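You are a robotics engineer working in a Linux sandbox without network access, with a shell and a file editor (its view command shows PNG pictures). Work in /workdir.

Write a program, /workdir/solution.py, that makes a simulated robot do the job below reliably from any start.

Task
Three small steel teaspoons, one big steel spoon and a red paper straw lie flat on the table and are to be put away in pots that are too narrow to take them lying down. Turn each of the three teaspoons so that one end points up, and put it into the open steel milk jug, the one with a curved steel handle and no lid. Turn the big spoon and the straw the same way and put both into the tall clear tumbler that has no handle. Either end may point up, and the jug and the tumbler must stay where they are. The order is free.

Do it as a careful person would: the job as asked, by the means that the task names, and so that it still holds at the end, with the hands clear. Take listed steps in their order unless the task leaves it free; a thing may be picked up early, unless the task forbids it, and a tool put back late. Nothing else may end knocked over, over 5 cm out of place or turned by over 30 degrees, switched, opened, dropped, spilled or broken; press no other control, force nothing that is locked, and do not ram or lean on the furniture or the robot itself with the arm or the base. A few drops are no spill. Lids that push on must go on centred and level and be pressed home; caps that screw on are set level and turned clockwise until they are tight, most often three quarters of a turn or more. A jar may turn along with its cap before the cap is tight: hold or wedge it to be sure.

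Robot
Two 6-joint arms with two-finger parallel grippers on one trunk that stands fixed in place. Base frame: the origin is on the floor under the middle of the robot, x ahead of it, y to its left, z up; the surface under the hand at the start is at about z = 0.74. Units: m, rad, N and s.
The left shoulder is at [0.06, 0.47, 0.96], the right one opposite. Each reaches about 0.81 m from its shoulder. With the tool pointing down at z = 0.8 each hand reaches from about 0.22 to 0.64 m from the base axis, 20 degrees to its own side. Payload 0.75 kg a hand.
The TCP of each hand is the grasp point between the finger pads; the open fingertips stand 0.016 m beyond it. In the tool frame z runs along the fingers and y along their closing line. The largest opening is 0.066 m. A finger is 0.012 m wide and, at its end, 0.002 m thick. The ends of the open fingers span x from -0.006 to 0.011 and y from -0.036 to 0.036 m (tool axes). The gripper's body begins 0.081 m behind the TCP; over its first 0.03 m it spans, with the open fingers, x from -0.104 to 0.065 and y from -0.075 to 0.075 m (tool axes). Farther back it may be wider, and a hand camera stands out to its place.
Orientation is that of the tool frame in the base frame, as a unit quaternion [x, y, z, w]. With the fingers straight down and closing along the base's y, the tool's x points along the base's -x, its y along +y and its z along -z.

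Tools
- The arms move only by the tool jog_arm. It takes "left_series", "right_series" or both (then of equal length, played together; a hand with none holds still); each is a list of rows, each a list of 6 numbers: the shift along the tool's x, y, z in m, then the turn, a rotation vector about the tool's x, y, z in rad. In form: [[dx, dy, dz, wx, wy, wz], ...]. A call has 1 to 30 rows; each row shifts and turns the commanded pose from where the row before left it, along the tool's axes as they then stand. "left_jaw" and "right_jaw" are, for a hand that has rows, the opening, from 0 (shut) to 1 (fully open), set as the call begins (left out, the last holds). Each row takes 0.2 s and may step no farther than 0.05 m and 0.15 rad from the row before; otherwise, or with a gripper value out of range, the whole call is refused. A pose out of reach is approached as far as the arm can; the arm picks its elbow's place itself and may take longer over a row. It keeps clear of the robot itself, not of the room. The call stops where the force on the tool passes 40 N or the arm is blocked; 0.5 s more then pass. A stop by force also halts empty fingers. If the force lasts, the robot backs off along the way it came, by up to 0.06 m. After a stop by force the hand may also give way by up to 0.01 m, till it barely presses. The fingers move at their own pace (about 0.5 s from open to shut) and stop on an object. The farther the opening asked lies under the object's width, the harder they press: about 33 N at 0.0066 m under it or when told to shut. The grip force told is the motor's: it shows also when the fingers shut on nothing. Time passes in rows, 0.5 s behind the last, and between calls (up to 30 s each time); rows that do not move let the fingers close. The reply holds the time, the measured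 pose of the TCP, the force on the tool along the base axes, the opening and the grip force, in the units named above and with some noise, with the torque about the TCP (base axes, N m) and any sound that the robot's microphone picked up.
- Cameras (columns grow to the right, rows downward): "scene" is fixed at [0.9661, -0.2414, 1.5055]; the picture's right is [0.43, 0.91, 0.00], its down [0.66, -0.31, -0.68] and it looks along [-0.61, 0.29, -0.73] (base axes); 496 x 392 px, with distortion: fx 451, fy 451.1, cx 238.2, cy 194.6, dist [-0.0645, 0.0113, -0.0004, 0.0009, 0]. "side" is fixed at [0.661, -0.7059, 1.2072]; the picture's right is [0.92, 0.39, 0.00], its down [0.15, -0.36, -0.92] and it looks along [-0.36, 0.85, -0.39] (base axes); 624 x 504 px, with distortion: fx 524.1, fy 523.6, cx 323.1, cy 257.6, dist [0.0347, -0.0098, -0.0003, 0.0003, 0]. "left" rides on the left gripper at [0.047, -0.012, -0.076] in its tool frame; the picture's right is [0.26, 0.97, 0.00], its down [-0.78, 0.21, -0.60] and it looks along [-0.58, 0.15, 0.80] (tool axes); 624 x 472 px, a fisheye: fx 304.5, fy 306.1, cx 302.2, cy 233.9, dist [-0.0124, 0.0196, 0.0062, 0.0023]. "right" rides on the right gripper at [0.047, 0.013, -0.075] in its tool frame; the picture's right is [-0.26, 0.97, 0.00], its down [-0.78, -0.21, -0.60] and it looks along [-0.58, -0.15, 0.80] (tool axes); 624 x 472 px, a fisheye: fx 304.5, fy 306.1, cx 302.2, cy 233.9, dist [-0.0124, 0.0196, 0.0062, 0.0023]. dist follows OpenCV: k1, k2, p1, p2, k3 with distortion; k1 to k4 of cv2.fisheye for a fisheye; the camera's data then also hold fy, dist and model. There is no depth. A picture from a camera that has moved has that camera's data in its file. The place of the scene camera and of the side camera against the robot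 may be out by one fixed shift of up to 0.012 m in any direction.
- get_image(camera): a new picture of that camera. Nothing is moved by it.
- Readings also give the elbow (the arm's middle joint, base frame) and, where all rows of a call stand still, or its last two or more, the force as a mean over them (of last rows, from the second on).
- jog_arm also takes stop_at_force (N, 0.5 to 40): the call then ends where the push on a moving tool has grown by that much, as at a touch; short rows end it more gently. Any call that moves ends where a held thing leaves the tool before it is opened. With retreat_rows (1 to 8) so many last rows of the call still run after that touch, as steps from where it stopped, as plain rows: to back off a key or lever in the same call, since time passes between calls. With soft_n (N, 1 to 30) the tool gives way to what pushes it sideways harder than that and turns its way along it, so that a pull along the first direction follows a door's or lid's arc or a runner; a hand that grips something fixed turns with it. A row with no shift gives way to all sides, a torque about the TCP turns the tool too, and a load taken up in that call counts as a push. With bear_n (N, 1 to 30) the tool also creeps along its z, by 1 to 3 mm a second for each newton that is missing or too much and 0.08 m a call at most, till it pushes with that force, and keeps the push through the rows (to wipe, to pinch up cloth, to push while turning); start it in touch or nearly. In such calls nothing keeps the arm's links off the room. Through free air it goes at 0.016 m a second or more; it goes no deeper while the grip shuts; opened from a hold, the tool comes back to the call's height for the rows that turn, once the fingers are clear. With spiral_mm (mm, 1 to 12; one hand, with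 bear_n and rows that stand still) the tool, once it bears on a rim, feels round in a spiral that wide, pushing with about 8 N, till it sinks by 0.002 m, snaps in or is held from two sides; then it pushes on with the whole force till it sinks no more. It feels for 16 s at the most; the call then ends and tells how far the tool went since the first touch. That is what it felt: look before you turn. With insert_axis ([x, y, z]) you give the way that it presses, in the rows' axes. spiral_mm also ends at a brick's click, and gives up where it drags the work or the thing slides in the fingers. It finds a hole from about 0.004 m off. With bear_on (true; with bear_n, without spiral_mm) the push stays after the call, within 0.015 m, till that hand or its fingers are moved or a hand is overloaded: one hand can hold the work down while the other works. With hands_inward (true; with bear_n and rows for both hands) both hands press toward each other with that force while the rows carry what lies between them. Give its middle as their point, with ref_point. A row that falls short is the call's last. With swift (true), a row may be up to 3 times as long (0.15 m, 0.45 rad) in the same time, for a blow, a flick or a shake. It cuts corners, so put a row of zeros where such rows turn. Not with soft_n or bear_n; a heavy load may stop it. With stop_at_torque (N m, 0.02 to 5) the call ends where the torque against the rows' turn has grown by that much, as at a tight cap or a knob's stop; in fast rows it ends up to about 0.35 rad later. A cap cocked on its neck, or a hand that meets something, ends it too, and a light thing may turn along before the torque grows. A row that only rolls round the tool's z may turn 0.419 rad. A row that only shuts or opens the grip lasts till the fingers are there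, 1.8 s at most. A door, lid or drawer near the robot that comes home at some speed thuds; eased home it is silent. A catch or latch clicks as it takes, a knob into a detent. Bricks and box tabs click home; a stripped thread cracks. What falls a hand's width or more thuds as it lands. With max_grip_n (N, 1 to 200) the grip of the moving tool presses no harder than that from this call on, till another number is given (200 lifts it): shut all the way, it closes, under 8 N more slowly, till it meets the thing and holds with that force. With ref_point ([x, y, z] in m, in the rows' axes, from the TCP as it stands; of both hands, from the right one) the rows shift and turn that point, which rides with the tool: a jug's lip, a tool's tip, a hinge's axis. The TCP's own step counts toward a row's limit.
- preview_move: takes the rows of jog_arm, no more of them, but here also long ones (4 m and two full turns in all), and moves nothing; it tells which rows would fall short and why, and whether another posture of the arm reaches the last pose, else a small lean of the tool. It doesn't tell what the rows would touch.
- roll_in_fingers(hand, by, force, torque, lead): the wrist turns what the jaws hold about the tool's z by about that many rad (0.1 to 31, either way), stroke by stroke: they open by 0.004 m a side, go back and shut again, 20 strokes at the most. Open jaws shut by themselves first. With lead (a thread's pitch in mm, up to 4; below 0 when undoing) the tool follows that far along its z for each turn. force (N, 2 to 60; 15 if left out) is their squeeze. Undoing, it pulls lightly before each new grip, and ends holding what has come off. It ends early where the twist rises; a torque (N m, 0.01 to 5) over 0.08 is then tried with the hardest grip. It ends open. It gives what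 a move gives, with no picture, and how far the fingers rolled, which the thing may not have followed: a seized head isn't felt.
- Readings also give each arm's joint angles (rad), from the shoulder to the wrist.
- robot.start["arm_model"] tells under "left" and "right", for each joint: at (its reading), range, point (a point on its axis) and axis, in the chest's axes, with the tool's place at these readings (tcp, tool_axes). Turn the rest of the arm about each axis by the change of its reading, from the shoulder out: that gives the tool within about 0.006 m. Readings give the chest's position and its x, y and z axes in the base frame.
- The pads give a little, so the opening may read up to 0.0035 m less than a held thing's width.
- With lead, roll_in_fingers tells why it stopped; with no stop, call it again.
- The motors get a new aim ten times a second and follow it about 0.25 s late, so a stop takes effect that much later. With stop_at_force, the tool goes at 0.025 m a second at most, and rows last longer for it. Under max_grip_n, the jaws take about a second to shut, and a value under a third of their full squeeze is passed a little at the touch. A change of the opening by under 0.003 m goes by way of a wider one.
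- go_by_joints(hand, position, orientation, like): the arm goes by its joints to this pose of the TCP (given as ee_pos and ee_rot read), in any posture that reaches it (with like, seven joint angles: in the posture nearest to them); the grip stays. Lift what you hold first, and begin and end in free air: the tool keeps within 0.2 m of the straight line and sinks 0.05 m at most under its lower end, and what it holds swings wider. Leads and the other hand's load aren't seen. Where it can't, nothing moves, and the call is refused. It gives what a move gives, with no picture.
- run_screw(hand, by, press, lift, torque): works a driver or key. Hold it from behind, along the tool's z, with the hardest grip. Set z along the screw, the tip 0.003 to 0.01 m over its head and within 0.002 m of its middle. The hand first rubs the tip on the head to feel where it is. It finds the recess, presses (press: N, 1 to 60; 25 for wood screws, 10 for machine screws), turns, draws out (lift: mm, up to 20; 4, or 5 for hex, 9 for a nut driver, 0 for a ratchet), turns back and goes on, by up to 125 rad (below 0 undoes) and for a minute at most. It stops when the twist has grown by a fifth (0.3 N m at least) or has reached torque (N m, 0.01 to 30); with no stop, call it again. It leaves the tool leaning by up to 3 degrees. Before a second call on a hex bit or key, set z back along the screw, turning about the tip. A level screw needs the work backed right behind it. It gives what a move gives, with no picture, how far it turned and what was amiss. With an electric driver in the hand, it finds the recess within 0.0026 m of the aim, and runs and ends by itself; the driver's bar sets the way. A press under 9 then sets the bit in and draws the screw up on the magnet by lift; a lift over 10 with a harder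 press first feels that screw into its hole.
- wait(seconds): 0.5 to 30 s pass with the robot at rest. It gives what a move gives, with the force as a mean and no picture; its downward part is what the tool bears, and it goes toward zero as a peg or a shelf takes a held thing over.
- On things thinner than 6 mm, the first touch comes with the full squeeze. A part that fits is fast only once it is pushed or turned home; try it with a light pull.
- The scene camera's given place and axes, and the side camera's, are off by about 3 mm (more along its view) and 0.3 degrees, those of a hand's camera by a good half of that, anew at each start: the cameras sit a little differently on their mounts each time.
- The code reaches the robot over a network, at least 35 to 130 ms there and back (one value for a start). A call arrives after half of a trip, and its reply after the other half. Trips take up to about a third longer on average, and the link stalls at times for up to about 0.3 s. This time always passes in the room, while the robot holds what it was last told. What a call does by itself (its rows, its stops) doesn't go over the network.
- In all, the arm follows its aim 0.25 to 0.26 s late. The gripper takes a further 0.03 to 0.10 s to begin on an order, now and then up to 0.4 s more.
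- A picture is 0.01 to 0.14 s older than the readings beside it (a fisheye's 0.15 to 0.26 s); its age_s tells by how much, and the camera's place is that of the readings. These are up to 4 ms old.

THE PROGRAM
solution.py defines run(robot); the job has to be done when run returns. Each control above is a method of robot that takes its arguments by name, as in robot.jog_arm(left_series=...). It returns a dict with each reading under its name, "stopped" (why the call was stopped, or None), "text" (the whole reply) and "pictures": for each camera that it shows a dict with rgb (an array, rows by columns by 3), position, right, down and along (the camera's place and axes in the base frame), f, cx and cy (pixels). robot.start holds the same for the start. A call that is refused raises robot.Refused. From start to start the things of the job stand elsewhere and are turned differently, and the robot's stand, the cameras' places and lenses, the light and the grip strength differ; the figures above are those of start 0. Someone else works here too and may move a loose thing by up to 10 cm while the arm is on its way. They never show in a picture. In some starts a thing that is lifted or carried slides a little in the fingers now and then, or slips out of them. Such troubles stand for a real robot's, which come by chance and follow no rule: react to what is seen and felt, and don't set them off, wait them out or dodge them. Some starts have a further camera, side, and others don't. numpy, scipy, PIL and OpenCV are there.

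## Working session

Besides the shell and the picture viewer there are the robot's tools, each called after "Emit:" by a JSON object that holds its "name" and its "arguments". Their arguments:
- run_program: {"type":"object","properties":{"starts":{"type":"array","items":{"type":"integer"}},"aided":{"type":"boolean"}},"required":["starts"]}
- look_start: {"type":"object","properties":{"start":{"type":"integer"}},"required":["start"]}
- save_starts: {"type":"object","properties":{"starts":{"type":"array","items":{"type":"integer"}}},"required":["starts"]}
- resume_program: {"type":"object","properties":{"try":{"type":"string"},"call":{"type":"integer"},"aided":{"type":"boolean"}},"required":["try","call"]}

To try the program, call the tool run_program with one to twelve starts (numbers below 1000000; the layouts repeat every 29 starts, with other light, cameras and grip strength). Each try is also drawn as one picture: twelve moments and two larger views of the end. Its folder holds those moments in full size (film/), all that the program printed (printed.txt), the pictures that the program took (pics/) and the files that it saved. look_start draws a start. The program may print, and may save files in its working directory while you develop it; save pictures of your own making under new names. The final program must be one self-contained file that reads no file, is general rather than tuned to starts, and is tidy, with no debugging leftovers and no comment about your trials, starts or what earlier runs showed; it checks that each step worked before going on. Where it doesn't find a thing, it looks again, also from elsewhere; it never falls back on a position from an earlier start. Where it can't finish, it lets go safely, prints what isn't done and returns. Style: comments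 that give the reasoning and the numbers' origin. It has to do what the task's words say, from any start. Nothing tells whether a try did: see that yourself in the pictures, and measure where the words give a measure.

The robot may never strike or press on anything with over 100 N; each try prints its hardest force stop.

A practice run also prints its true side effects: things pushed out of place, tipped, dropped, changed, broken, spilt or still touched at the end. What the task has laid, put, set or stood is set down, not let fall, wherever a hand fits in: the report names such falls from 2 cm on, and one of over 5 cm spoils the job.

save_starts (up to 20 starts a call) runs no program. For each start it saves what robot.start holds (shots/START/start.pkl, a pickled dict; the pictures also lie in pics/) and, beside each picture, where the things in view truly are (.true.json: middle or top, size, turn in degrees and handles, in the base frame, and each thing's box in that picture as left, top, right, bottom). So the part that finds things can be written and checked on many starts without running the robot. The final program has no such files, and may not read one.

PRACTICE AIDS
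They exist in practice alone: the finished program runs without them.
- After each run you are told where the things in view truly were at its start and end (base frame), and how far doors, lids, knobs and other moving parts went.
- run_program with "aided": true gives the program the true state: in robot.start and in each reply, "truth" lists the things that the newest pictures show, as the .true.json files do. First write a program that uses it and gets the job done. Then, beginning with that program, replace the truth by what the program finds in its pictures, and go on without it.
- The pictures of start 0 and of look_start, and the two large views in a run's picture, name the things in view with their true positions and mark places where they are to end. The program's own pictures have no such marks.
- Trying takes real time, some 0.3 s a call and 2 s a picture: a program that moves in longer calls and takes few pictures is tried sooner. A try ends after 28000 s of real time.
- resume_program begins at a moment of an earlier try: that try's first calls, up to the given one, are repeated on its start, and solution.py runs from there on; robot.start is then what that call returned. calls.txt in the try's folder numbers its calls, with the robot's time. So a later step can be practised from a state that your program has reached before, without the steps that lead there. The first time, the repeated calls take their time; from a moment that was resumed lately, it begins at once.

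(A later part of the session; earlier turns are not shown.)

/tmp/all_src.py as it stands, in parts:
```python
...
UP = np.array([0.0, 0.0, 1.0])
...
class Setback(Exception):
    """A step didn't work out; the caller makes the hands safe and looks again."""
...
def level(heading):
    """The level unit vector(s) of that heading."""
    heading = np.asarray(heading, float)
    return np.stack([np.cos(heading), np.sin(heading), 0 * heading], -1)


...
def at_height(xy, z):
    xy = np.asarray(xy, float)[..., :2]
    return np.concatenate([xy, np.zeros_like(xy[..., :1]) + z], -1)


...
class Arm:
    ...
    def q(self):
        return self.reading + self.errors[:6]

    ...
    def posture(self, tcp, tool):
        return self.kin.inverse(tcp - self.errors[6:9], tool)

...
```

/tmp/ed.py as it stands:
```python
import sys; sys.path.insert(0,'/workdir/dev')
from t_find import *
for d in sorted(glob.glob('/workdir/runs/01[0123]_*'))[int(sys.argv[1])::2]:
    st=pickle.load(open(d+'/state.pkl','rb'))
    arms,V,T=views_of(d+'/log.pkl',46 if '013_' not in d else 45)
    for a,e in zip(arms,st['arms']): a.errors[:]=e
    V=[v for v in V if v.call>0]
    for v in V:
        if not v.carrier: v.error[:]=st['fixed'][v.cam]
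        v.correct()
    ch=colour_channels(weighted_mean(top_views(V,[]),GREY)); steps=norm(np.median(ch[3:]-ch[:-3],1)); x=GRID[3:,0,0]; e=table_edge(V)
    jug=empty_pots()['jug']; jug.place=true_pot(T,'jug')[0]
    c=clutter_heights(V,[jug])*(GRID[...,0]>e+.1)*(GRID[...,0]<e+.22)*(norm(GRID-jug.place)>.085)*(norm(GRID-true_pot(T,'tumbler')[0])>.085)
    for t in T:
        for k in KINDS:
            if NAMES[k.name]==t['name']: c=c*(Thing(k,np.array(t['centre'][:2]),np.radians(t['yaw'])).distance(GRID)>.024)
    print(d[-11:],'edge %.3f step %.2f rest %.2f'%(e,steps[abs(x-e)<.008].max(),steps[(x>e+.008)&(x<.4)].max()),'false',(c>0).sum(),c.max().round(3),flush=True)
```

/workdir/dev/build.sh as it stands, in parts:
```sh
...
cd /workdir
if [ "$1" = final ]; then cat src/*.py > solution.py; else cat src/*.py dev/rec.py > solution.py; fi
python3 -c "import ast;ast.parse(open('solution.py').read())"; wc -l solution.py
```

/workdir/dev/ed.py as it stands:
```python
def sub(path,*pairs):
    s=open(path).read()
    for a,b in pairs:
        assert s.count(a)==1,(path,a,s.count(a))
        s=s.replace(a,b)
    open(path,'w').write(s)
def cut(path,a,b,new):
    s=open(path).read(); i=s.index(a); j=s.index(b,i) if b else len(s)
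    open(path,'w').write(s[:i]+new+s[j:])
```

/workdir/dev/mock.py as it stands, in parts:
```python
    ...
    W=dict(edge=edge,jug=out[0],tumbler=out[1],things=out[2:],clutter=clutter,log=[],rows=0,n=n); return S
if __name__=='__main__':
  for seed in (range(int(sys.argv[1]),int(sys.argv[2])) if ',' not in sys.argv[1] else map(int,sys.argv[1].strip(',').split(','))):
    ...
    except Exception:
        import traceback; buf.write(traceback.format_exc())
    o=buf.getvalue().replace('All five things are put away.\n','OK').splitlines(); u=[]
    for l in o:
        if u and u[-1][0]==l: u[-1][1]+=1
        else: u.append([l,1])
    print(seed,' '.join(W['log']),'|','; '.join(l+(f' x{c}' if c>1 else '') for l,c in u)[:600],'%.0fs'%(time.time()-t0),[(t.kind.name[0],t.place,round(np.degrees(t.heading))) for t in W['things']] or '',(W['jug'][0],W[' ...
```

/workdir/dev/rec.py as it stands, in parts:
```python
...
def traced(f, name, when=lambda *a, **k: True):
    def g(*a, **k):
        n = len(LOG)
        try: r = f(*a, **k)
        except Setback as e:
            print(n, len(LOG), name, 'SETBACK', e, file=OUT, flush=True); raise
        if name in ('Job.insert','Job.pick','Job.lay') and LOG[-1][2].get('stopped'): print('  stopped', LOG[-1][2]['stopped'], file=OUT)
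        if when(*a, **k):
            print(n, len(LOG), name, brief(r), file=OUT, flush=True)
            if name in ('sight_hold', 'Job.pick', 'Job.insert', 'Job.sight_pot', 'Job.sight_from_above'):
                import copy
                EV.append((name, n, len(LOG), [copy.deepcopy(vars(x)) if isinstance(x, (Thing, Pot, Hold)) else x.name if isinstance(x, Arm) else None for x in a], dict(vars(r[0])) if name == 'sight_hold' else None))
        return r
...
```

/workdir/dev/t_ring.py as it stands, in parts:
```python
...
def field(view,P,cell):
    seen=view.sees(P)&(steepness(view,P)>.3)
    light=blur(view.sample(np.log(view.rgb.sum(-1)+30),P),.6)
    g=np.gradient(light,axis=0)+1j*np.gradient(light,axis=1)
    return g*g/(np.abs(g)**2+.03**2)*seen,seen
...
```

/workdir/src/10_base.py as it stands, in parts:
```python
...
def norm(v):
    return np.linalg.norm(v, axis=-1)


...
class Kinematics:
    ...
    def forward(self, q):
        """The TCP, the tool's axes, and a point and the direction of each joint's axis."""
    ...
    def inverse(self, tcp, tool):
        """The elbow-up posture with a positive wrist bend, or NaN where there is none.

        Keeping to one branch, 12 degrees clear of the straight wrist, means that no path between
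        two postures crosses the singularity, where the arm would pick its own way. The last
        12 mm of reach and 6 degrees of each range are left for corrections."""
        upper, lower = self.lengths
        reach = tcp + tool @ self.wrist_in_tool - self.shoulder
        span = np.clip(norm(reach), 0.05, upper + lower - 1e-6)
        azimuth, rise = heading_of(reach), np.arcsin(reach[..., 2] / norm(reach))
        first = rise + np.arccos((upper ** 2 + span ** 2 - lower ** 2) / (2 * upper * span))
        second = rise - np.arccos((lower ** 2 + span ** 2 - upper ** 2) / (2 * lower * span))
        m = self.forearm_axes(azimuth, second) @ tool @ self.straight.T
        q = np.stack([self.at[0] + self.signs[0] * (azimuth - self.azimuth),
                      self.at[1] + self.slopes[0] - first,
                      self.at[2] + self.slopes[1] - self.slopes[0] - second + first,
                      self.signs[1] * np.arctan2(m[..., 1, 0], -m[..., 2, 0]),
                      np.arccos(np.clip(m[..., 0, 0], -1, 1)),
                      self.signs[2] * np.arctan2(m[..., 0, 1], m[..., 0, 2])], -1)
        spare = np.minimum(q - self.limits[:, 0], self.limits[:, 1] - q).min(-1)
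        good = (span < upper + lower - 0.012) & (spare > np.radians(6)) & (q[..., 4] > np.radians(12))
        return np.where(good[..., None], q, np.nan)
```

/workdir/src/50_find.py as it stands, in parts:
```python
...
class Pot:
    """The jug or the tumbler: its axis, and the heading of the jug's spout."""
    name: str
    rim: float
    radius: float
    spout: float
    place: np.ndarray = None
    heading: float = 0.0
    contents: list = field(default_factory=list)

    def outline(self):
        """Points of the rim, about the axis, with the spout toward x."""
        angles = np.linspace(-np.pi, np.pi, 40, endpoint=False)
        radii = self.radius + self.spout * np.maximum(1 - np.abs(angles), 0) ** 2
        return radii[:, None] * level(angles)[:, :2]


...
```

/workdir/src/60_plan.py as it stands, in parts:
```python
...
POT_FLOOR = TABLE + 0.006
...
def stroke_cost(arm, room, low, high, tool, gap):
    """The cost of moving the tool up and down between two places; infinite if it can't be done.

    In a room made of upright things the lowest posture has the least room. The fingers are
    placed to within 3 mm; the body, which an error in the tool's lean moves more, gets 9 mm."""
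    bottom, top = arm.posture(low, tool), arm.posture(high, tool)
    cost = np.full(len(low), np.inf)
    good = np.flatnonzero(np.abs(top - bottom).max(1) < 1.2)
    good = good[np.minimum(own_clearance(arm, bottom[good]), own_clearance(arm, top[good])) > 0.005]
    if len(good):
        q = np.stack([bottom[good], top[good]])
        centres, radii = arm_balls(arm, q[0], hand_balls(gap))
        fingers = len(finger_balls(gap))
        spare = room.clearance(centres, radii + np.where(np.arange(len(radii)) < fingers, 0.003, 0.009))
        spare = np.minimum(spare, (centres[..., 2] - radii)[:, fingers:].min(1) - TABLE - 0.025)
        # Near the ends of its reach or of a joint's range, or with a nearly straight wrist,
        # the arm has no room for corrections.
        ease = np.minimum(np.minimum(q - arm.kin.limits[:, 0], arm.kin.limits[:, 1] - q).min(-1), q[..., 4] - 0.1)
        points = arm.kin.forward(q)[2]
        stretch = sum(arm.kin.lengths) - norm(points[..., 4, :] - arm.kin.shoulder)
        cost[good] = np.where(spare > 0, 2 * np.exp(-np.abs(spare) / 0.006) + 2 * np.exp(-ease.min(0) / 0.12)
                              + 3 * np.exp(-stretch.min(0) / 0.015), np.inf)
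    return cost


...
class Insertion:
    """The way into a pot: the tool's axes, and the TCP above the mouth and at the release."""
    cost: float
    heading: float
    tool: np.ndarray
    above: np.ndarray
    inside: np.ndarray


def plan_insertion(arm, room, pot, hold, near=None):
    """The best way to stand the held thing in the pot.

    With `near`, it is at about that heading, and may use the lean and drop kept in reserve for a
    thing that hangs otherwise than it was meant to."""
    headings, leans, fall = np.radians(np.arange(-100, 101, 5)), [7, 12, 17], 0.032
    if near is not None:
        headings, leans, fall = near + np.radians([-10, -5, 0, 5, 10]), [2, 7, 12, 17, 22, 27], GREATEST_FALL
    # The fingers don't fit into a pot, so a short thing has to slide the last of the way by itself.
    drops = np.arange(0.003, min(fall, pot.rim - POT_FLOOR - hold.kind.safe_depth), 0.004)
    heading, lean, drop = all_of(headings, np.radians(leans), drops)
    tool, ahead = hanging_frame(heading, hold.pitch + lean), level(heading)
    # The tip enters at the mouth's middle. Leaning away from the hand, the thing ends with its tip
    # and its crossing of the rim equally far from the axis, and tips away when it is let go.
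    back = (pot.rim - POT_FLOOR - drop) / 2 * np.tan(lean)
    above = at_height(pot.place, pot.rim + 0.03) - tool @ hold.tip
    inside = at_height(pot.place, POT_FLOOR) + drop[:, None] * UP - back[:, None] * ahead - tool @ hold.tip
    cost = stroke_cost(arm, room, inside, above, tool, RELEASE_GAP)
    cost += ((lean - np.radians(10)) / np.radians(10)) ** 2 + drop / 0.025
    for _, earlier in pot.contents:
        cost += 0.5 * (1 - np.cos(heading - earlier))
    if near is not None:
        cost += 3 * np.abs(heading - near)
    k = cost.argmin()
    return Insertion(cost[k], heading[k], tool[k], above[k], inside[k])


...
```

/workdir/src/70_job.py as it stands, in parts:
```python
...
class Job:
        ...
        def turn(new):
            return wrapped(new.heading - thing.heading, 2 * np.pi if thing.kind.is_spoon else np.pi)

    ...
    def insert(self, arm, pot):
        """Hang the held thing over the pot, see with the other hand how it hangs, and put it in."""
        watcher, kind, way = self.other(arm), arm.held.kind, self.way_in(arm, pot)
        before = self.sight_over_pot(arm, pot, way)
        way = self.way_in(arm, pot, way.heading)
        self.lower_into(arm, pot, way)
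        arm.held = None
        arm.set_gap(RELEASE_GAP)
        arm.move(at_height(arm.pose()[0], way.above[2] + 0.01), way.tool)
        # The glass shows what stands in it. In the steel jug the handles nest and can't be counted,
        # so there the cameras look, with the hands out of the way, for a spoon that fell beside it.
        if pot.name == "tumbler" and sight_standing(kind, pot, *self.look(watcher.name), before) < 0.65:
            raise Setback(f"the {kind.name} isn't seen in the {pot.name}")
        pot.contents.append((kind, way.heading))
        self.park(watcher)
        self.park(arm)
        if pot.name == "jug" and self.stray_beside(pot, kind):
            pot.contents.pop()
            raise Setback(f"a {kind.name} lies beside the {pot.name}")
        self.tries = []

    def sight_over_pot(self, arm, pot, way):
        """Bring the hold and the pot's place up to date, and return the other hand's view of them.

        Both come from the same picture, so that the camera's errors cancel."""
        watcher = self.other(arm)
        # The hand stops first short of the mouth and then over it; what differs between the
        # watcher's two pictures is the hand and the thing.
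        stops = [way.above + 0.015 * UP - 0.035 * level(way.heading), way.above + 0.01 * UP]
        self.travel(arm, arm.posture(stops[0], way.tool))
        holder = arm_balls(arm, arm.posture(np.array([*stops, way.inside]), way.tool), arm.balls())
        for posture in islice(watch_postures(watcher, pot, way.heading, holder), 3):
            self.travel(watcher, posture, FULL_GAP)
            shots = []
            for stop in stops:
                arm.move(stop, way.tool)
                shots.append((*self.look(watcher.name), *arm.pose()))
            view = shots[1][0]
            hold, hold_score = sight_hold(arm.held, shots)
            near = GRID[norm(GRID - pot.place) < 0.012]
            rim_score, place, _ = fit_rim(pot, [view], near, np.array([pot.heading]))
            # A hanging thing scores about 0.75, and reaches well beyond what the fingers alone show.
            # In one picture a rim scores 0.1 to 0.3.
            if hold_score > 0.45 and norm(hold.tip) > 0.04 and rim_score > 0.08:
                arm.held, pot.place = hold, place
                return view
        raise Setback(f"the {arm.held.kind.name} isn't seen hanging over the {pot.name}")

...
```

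```bash
cd /workdir; export OMP_NUM_THREADS=1; python3 - <<'E'
import sys; sys.path.insert(0,'dev')
from ed import *
sub('src/50_find.py',
('''    contents: list = field(default_factory=list)
''','''    contents: list = field(default_factory=list)   # (kind, heading of the hand that put it in)
    tries: list = field(default_factory=list)      # (arm, heading) since the last thing went in
'''))
sub('src/60_plan.py',
('''    """The way into a pot: the tool's axes, and the TCP above the mouth and at the release."""
''','''    """The way into a pot: the tool's axes, and the TCP short of the mouth, above it and at the release."""
'''),
('''    above: np.ndarray
''','''    short: np.ndarray
    above: np.ndarray
'''),
('''    inside = at_height(pot.place, POT_FLOOR)''','''    short = above + 0.015 * UP - 0.035 * ahead
    inside = at_height(pot.place, POT_FLOOR)'''),
('''    for _, earlier in pot.contents:
        cost += 0.5 * (1 - np.cos(heading - earlier))
    if near is not None:
        cost += 3 * np.abs(heading - near)
''','''    # Coming from the same side as before keeps the hand away from what leans on the far rim.
    for _, earlier in pot.contents:
        cost += 0.5 * (1 - np.cos(heading - earlier))
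    if near is None:
        cost[np.isnan(arm.posture(short, tool)).any(1)] = np.inf
        # After a failure, another side or the other arm gets a turn.
        cost += 1.5 * sum(np.abs(heading - failed) < np.radians(20) for user, failed in pot.tries if user is arm)
    else:
        cost += 3 * np.abs(heading - near)
'''),
('tool[k], above[k], inside[k])','tool[k], short[k], above[k], inside[k])'))
sub('src/70_job.py',
('''        before = self.sight_over_pot(arm, pot, way)
''','''        pot.tries.append((arm, way.heading))
        before = self.sight_over_pot(arm, pot, way)
'''),
('''{pot.name}")
        self.tries = []
''','''{pot.name}")
        self.tries, pot.tries = [], []
'''),
('''stops = [way.above + 0.015 * UP - 0.035 * level(way.heading), way.above + 0.01 * UP]''','stops = [way.short, way.above + 0.01 * UP]'))
sub('dev/rec.py',("copy.deepcopy(vars(x))","copy.deepcopy({k: v for k, v in vars(x).items() if k != 'tries'})"))
E
dev/build.sh;  export HARD=1; timeout 570 python3 dev/mock.py 204,243,331,229,262,360,361,362,363,364 > /tmp/mock_e.txt 2>&1 & timeout 570 python3 dev/mock.py 370 382 > /tmp/mock_f.txt 2>&1; wait; cat /tmp/mock_[ef].txt | cut -c1-300; sed -n 140,400p src/70_job.py
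```

```text
1697 solution.py
204 tR> tR tL tL sR bR | OK 44s  
243 tR tL> tL tL tL sR bR | the left arm can't reach that far; OK 38s  
331 tL tL> tL tL sL> sR bR> bR | the straw isn't seen hanging over the tumbler; OK 51s  
229 tR> tL tLr8> tL tL sR bR> bR | the teaspoon can't be stood in the jug from this grip; OK 62s  
262 tL tL tR sR bR | OK 30s  
360 tL tL tL sR bR | OK 32s  
361 tL tL tL sR bR> bR | OK 38s  
362 tR tL tL sR bR | OK 30s  
363 tL tL tL sR bRr-24> bR | OK 35s  
364 tL tL tL> tL sR bR | OK 35s  
370 tL tL tL> tL sR bR | OK 43s  
371 tR tL tL sR> sR bR> bR | the right arm can't reach that far; OK 50s  
372 tL tL tL> tL sR bR | OK 35s  
373 tL> tL tL tR> tL sR bR> bR | OK 44s  
374 tL tL> tL tL> tL sR bR> bR | the teaspoon can't be stood in the jug from this grip; OK 58s  
375 tL tL tL sR bR | OK 31s  
376 tL tL tR sR bR | OK 31s  
377 tR> tR tL tL sR bR | OK 34s  
378 tL tL tL> tL sR bL | OK 36s  
379 tL tL> tL tL sR bR | OK 39s  
380 tL tL tL sR bR | OK 29s  
381 tL> tL tR tL sR bR | OK 47s  
        self.travel(arm, lookouts[int(np.isnan(lookouts[0]).any())], FULL_GAP)
        if not self.sight_from_above(arm, thing):
            return
        if np.isinf(grasp_cost(arm, self.room(thing), thing.place, thing.heading, *plan.grasp)):
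            plan = plan_pick([arm], self.room(thing), pot, thing)
        self.travel(arm, self.hover(arm, thing, plan.grasp), PICK_GAP)
        self.pick(arm, thing, plan.grasp)
        if plan.direct:
            self.insert(arm, pot)
        else:
            self.lay(arm)
        self.up_to_date = True

    @staticmethod
    def hover(arm, thing, grasp):
        tcp, tool = grasp_pose(thing.place, thing.heading, *grasp)
        return arm.posture(tcp + HOVER * UP, tool)

    def sight_from_above(self, arm, thing):
        """Bring the thing's place up to date; tell whether it is still under the hand."""
        def turn(new):
            return wrapped(new.heading - thing.heading, 2 * np.pi if thing.kind.is_spoon else np.pi)

        def stayed(new):
            return norm(new.place - thing.place) < 0.015 and abs(turn(new)) < np.radians(10)

        # Someone may have moved it by 10 cm. A faint fit, as in glare, does only where it is expected.
        area = norm(GRID - thing.place) < 0.13
        found = find_things(self.look(arm.name), [self.pots["jug"]], area, [thing.kind], FAINT_FIT)
        found = [new for new in found if (stayed(new) or new.score > CLEAR_FIT)
                 and not any(new.covers(other) for other in self.things if other is not thing)]
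        if not found:
            self.up_to_date = False
            raise Setback(f"the {thing.kind.name} isn't where it was")
        new = max(found, key=lambda new: new.score - norm(new.place - thing.place))
        under_hand = stayed(new)
        thing.place, thing.heading = new.place, thing.heading + turn(new)
        return under_hand

    def pick(self, arm, thing, grasp):
        _, _, flip, roll = grasp
        tcp, tool = grasp_pose(thing.place, thing.heading, *grasp)
        arm.move(tcp + 0.035 * UP, tool, gap=PICK_GAP)
        arm.make_up()
        # The table gives 1.8 N for each millimetre too deep: a few make sure of a light touch.
        depth = 0.002 + 0.001 * min(self.tries_at(thing), 3)
        arm.move(tcp - depth * UP, tool, step=0.005)
        if roll:
            # The lower finger of a leaning hand rises as it closes, so the hand follows it down.
            arm.move(tcp - (depth + 0.007 * abs(np.sin(roll))) * UP, tool, gap=PICK_GAP - 0.012)
        arm.ease()
        arm.set_gap(0.0)
        # Shut on the straw or a handle, the fingers read 4 to 11 mm; on a bowl, 18 mm or more.
        if not 0.002 < arm.gap < 0.014:
            raise Setback(f"the fingers missed the {thing.kind.name}")
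        lying = thing if thing.kind.is_spoon else replace(thing, heading=thing.heading + flip)
        arm.held = Hold.of(lying, *arm.pose())
        self.things.remove(thing)
        self.last_taken = thing, grasp
        # Till it is put away or laid down, the thing may end up anywhere.
        self.up_to_date = False
        # What lies partly under the plate is drawn out before it is lifted.
        share = np.linspace(-0.5, 0.5, 21)
        nearest = (thing.points(share * thing.kind.length)[:, 0] - thing.kind.half_width(share)).min()
        out = np.array([max(0.0, PLATE_FRONT + 0.012 - nearest), 0, 0])
        arm.move(tcp + out + 0.008 * UP, tool, step=0.008)
        arm.move(tcp + out + HOVER * UP, tool)

    def lay(self, arm):
        """Set the held thing down where it is best taken anew, or else where it was taken from."""
        try:
            thing, grasp = plan_laying(arm, self.arms, self.room(), self.pots[arm.held.kind.pot]), arm.held.grasp
        except Setback:
            thing, grasp = self.last_taken
        tcp, tool = grasp_pose(thing.place, thing.heading, *grasp)
        self.park(self.other(arm))
        self.travel(arm, self.hover(arm, thing, grasp))
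        arm.move(tcp + 0.03 * UP, tool)
        arm.make_up()
        arm.move(tcp + 0.001 * UP, tool, step=0.005)
        arm.ease()
        arm.held = None
        self.things.insert(0, thing)
        arm.set_gap(PICK_GAP)
        arm.move(tcp + HOVER * UP, tool)

    # ------------------------------------------------------------ putting away

    def way_in(self, arm, pot, near=None):
        way = plan_insertion(arm, self.room(), pot, arm.held, near)
        if np.isinf(way.cost):
            raise Setback(f"the {arm.held.kind.name} can't be stood in the {pot.name} from this grip")
        return way

    def insert(self, arm, pot):
        """Hang the held thing over the pot, see with the other hand how it hangs, and put it in."""
        watcher, kind, way = self.other(arm), arm.held.kind, self.way_in(arm, pot)
        pot.tries.append((arm, way.heading))
        before = self.sight_over_pot(arm, pot, way)
        way = self.way_in(arm, pot, way.heading)
        self.lower_into(arm, pot, way)
        arm.held = None
        arm.set_gap(RELEASE_GAP)
        arm.move(at_height(arm.pose()[0], way.above[2] + 0.01), way.tool)
        # The glass shows what stands in it. In the steel jug the handles nest and can't be counted,
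        # so there the cameras look, with the hands out of the way, for a spoon that fell beside it.
        if pot.name == "tumbler" and sight_standing(kind, pot, *self.look(watcher.name), before) < 0.65:
            raise Setback(f"the {kind.name} isn't seen in the {pot.name}")
        pot.contents.append((kind, way.heading))
        self.park(watcher)
        self.park(arm)
        if pot.name == "jug" and self.stray_beside(pot, kind):
            pot.contents.pop()
            raise Setback(f"a {kind.name} lies beside the {pot.name}")
        self.tries, pot.tries = [], []

    def sight_over_pot(self, arm, pot, way):
        """Bring the hold and the pot's place up to date, and return the other hand's view of them.

        Both come from the same picture, so that the camera's errors cancel."""
        watcher = self.other(arm)
        # The hand stops first short of the mouth and then over it; what differs between the
        # watcher's two pictures is the hand and the thing.
        stops = [way.short, way.above + 0.01 * UP]
        self.travel(arm, arm.posture(stops[0], way.tool))
        holder = arm_balls(arm, arm.posture(np.array([*stops, way.inside]), way.tool), arm.balls())
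        for posture in islice(watch_postures(watcher, pot, way.heading, holder), 3):
            self.travel(watcher, posture, FULL_GAP)
            shots = []
            for stop in stops:
                arm.move(stop, way.tool)
                shots.append((*self.look(watcher.name), *arm.pose()))
            view = shots[1][0]
            hold, hold_score = sight_hold(arm.held, shots)
            near = GRID[norm(GRID - pot.place) < 0.012]
            rim_score, place, _ = fit_rim(pot, [view], near, np.array([pot.heading]))
            # A hanging thing scores about 0.75, and reaches well beyond what the fingers alone show.
            # In one picture a rim scores 0.1 to 0.3.
            if hold_score > 0.45 and norm(hold.tip) > 0.04 and rim_score > 0.08:
                arm.held, pot.place = hold, place
                return view
        raise Setback(f"the {arm.held.kind.name} isn't seen hanging over the {pot.name}")

    def stray_beside(self, pot, kind):
        """Whether a thing of this kind newly lies where it could have toppled to from the pot's rim."""
        found = find_things(self.look("left", "right", *self.fixed), [pot],
                            norm(GRID - pot.place) < pot.radius + kind.length, [kind], CLEAR_FIT)
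        return any(not any(new.covers(known) for known in self.things) for new in found)

    @staticmethod
    def lower_into(arm, pot, way):
        """Lower the held thing till it can be let go, feeling for what is in its way."""
        hold = arm.held
        highest = min(POT_FLOOR + GREATEST_FALL, pot.rim - hold.kind.safe_depth)
        for sidestep in at_height(turned(SIDESTEPS, way.heading), 0.0):
            # Coming from above, the hand lets its friction settle and is put right 12 mm over the rim.
            entry = way.above + 0.018 * unit(way.inside - way.above) + sidestep
            arm.move(way.above + 0.005 * UP + sidestep, way.tool)
            arm.move(entry, way.tool, step=0.01)
            arm.make_up()
            for share in np.linspace(0, 1, int(norm(way.inside - entry) / 0.015) + 2)[1:]:
                aim = entry + share * (way.inside + sidestep - entry)
                arm.move(aim, way.tool, step=0.008)
                # A free hand keeps within 3 mm of its aim. Each millimetre short presses with 0.5 N.
                if arm.pose()[0][2] > aim[2] + 0.006:
                    arm.ease()
                    break
            else:
                return
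            tcp, tool = arm.pose()
            if (tcp + tool @ hold.tip)[2] < highest:
                return
            arm.move(way.above + sidestep, way.tool)
        raise Setback(f"the {hold.kind.name} finds no way down the {pot.name}")

    # ------------------------------------------------------------ the whole

    def make_ready(self):
        """Bring both hands into free air and empty them, whatever they were in the middle of."""
        for arm in self.arms:
            if not arm.held and arm.gripping:
                arm.set_gap(max(RELEASE_GAP, arm.gap + 0.01))
            centres, radii = arm_balls(arm, arm.q, arm.balls())
            short = CRUISE - (centres[:, 2] - radii).min()
            if short > 0.01:
                arm.in_step = False
                arm.rise(short + 0.015)
            if not arm.in_step:
                arm.take_over()
        for arm in self.arms:
            if arm.held:
                self.lay(arm)

    def undone(self):
        return ([f"{self.missing(kind)} x {kind.name} not seen to go into the {kind.pot}"
                 for kind in KINDS if self.missing(kind) > 0]
                + [f"a {thing.kind.name} lies on the table" for thing in self.things]
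                + [f"the {arm.name} hand found no way to set its {arm.held.kind.name} down"
                   for arm in self.arms if arm.held])

    def attempt(self, step):
        try:
            self.make_ready()
            step()
        except (Setback, self.robot.Refused) as setback:
            print(setback)

    def to_fetch(self):
        """What lies on the table. After two tries the others go first, after five it is given up."""
        return sorted((thing for thing in self.things if self.tries_at(thing) < 5),
                      key=lambda thing: self.tries_at(thing) // 2)

    def advance(self):
        if self.up_to_date and self.to_fetch():
            self.fetch(self.to_fetch()[0])
        else:
            self.survey()
            self.bare_surveys = 0 if self.to_fetch() else self.bare_surveys + 1

    def work(self):
        """Fetch thing after thing till a survey shows none left; if one is missing, till three do."""
        for _ in range(MOST_STEPS):
            self.attempt(self.advance)
            if self.bare_surveys >= (3 if self.undone() else 1):
                break
        for arm in self.arms:
            self.attempt(lambda: self.park(arm))
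        print("Not done: " + "; ".join(self.undone()) if self.undone() else "All five things are put away.")


def run(robot):
    Job(robot).work()
```

```bash
cd /workdir; export OMP_NUM_THREADS=1; cat >> dev/mock.py <<'E'
E
python3 - <<'E'
s=open('/workdir/dev/mock.py').read()
s=s.replace("if __name__=='__main__':","""import traceback
_si=Setback.__init__
def si(s,*a):
    _si(s,*a)
    if os.environ.get('TB'): print('@',' > '.join(f'{f.name}:{(f.line or "")[:45]}' for f in traceback.extract_stack()[-5:-2]))
Setback.__init__=si
if __name__=='__main__':""")
open('/workdir/dev/mock.py','w').write(s)
E
export HARD=1 TB=1; timeout 570 python3 dev/mock.py 243,229 & timeout 570 python3 dev/mock.py 371,374; wait
```

```text
243 tR tL> tL tL tL sR bR | @ pick:try: _pick(s,arm,th,g) > pick:arm.move(tcp - depth * UP, tool, step=0.005) > move:self.follow(self.line(self.goal, tcp, tool, s; the left arm can't reach that far; OK 46s  
371 tR tL tL sR> sR bR> bR | @ pick:try: _pick(s,arm,th,g) > pick:arm.move(tcp + out + 0.008 * UP, tool, step=0 > move:self.follow(self.line(self.goal, tcp, tool, s; the right arm can't reach that far; OK 53s  
229 tR> tL tLr8> tL tL sR bR> bR | @ advance:self.fetch(self.to_fetch()[0]) > fetch:self.insert(arm, pot) > insert:watcher, kind, way = self.other(arm), arm.hel; the teaspoon can't be stood in the jug from this grip; OK 65s  
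374 tL tL> tL tL> tL sR bR> bR | @ advance:self.fetch(self.to_fetch()[0]) > fetch:self.insert(arm, pot) > insert:watcher, kind, way = self.other(arm), arm.hel; the teaspoon can't be stood in the jug from this grip; OK 61s  
```

```bash
cd /workdir; export OMP_NUM_THREADS=1; python3 - <<'E'
import sys; sys.path.insert(0,'dev')
from ed import *
sub('src/10_base.py',
('''        Keeping to one branch, 12 degrees clear of the straight wrist, means that no path between
        two postures crosses the singularity, where the arm would pick its own way. The last
        12 mm of reach and 6 degrees of each range are left for corrections."""
''','''        Keeping to one branch, 10 degrees clear of the straight wrist, means that no path between
        two postures crosses the singularity, where the arm would pick its own way. The last
        7 mm of reach and 4 degrees of each range are left for commanding ahead of sag and friction."""
'''),
('(span < upper + lower - 0.012) & (spare > np.radians(6)) & (q[..., 4] > np.radians(12))','(span < upper + lower - 0.007) & (spare > np.radians(4)) & (q[..., 4] > np.radians(10))'))
cut('src/60_plan.py','        # Near the ends of its reach or of','    return cost\n','''        # Near the ends of its reach or of a joint's range, or with a nearly straight wrist, the arm
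        # has no room for corrections: 5 mm and 2 degrees beyond the bare limits are kept in any case.
        ease = np.minimum(np.minimum(q - arm.kin.limits[:, 0], arm.kin.limits[:, 1] - q).min(-1),
                          q[..., 4] - np.radians(6)).min(0)
        wrist = arm.kin.forward(q)[2][..., 4, :]
        slack = (sum(arm.kin.lengths) - norm(wrist - arm.kin.shoulder)).min(0)
        unease = 2 * np.exp(-np.abs(spare) / 0.006) + 2 * np.exp(-ease / 0.12) + 3 * np.exp(-slack / 0.015)
        cost[good] = np.where((spare > 0) & (ease > np.radians(6)) & (slack > 0.012), unease, np.inf)
''')
E
dev/build.sh; export HARD=1 TB=1; timeout 570 python3 dev/mock.py 243,390,391,392,393,394,395,396,397,398 & timeout 570 python3 dev/mock.py 371,400,401,402,403,404,405,406,407,408; wait
```

```text
1698 solution.py
243 tR tL> tL tL sR bR | OK 47s  
371 tR tL tL sR> sR bR> bR | @ pick:try: _pick(s,arm,th,g) > pick:arm.move(tcp + out + 0.008 * UP, tool, step=0 > move:self.follow(self.line(self.goal, tcp, tool, s; the right arm can't reach that far; OK 59s  
390 tL tL tR sR bR | OK 33s  
400 tR tL tL sR bR | OK 32s  
391 tR> tL tL tL sR bR | OK 42s  
401 tL tL> tL tL sRr32> sR bR | OK 45s  
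392 tL tLr16> tL tL sR bR> bR | OK 44s  
402 tL tLr-16> tL tL sR bRr32> bR | OK 45s  
393 tL> tL tR tL sR bR | OK 40s  
403 tL> tL tLr-24> tL tL sR bR | OK 48s  
394 tL tL> tL tL sR bR | OK 38s  
404 tL tLr-24> tL tL sR bR | OK 40s  
395 tL tL> tL tL sR bR | OK 39s  
405 tR tL tL sR bR | OK 34s  
396 tL tR tL sR bR> bR | OK 41s  
406 tL> tL tR tL sR bR | OK 44s  
397 tL tL tL sR bR | OK 37s  
398 tL tL tL sR bR | OK 40s  
407 tLr32> tL tL> tL tL> tL sR bR | OK 67s  
408 tR tL tL sR bR> bR | OK 42s  
```

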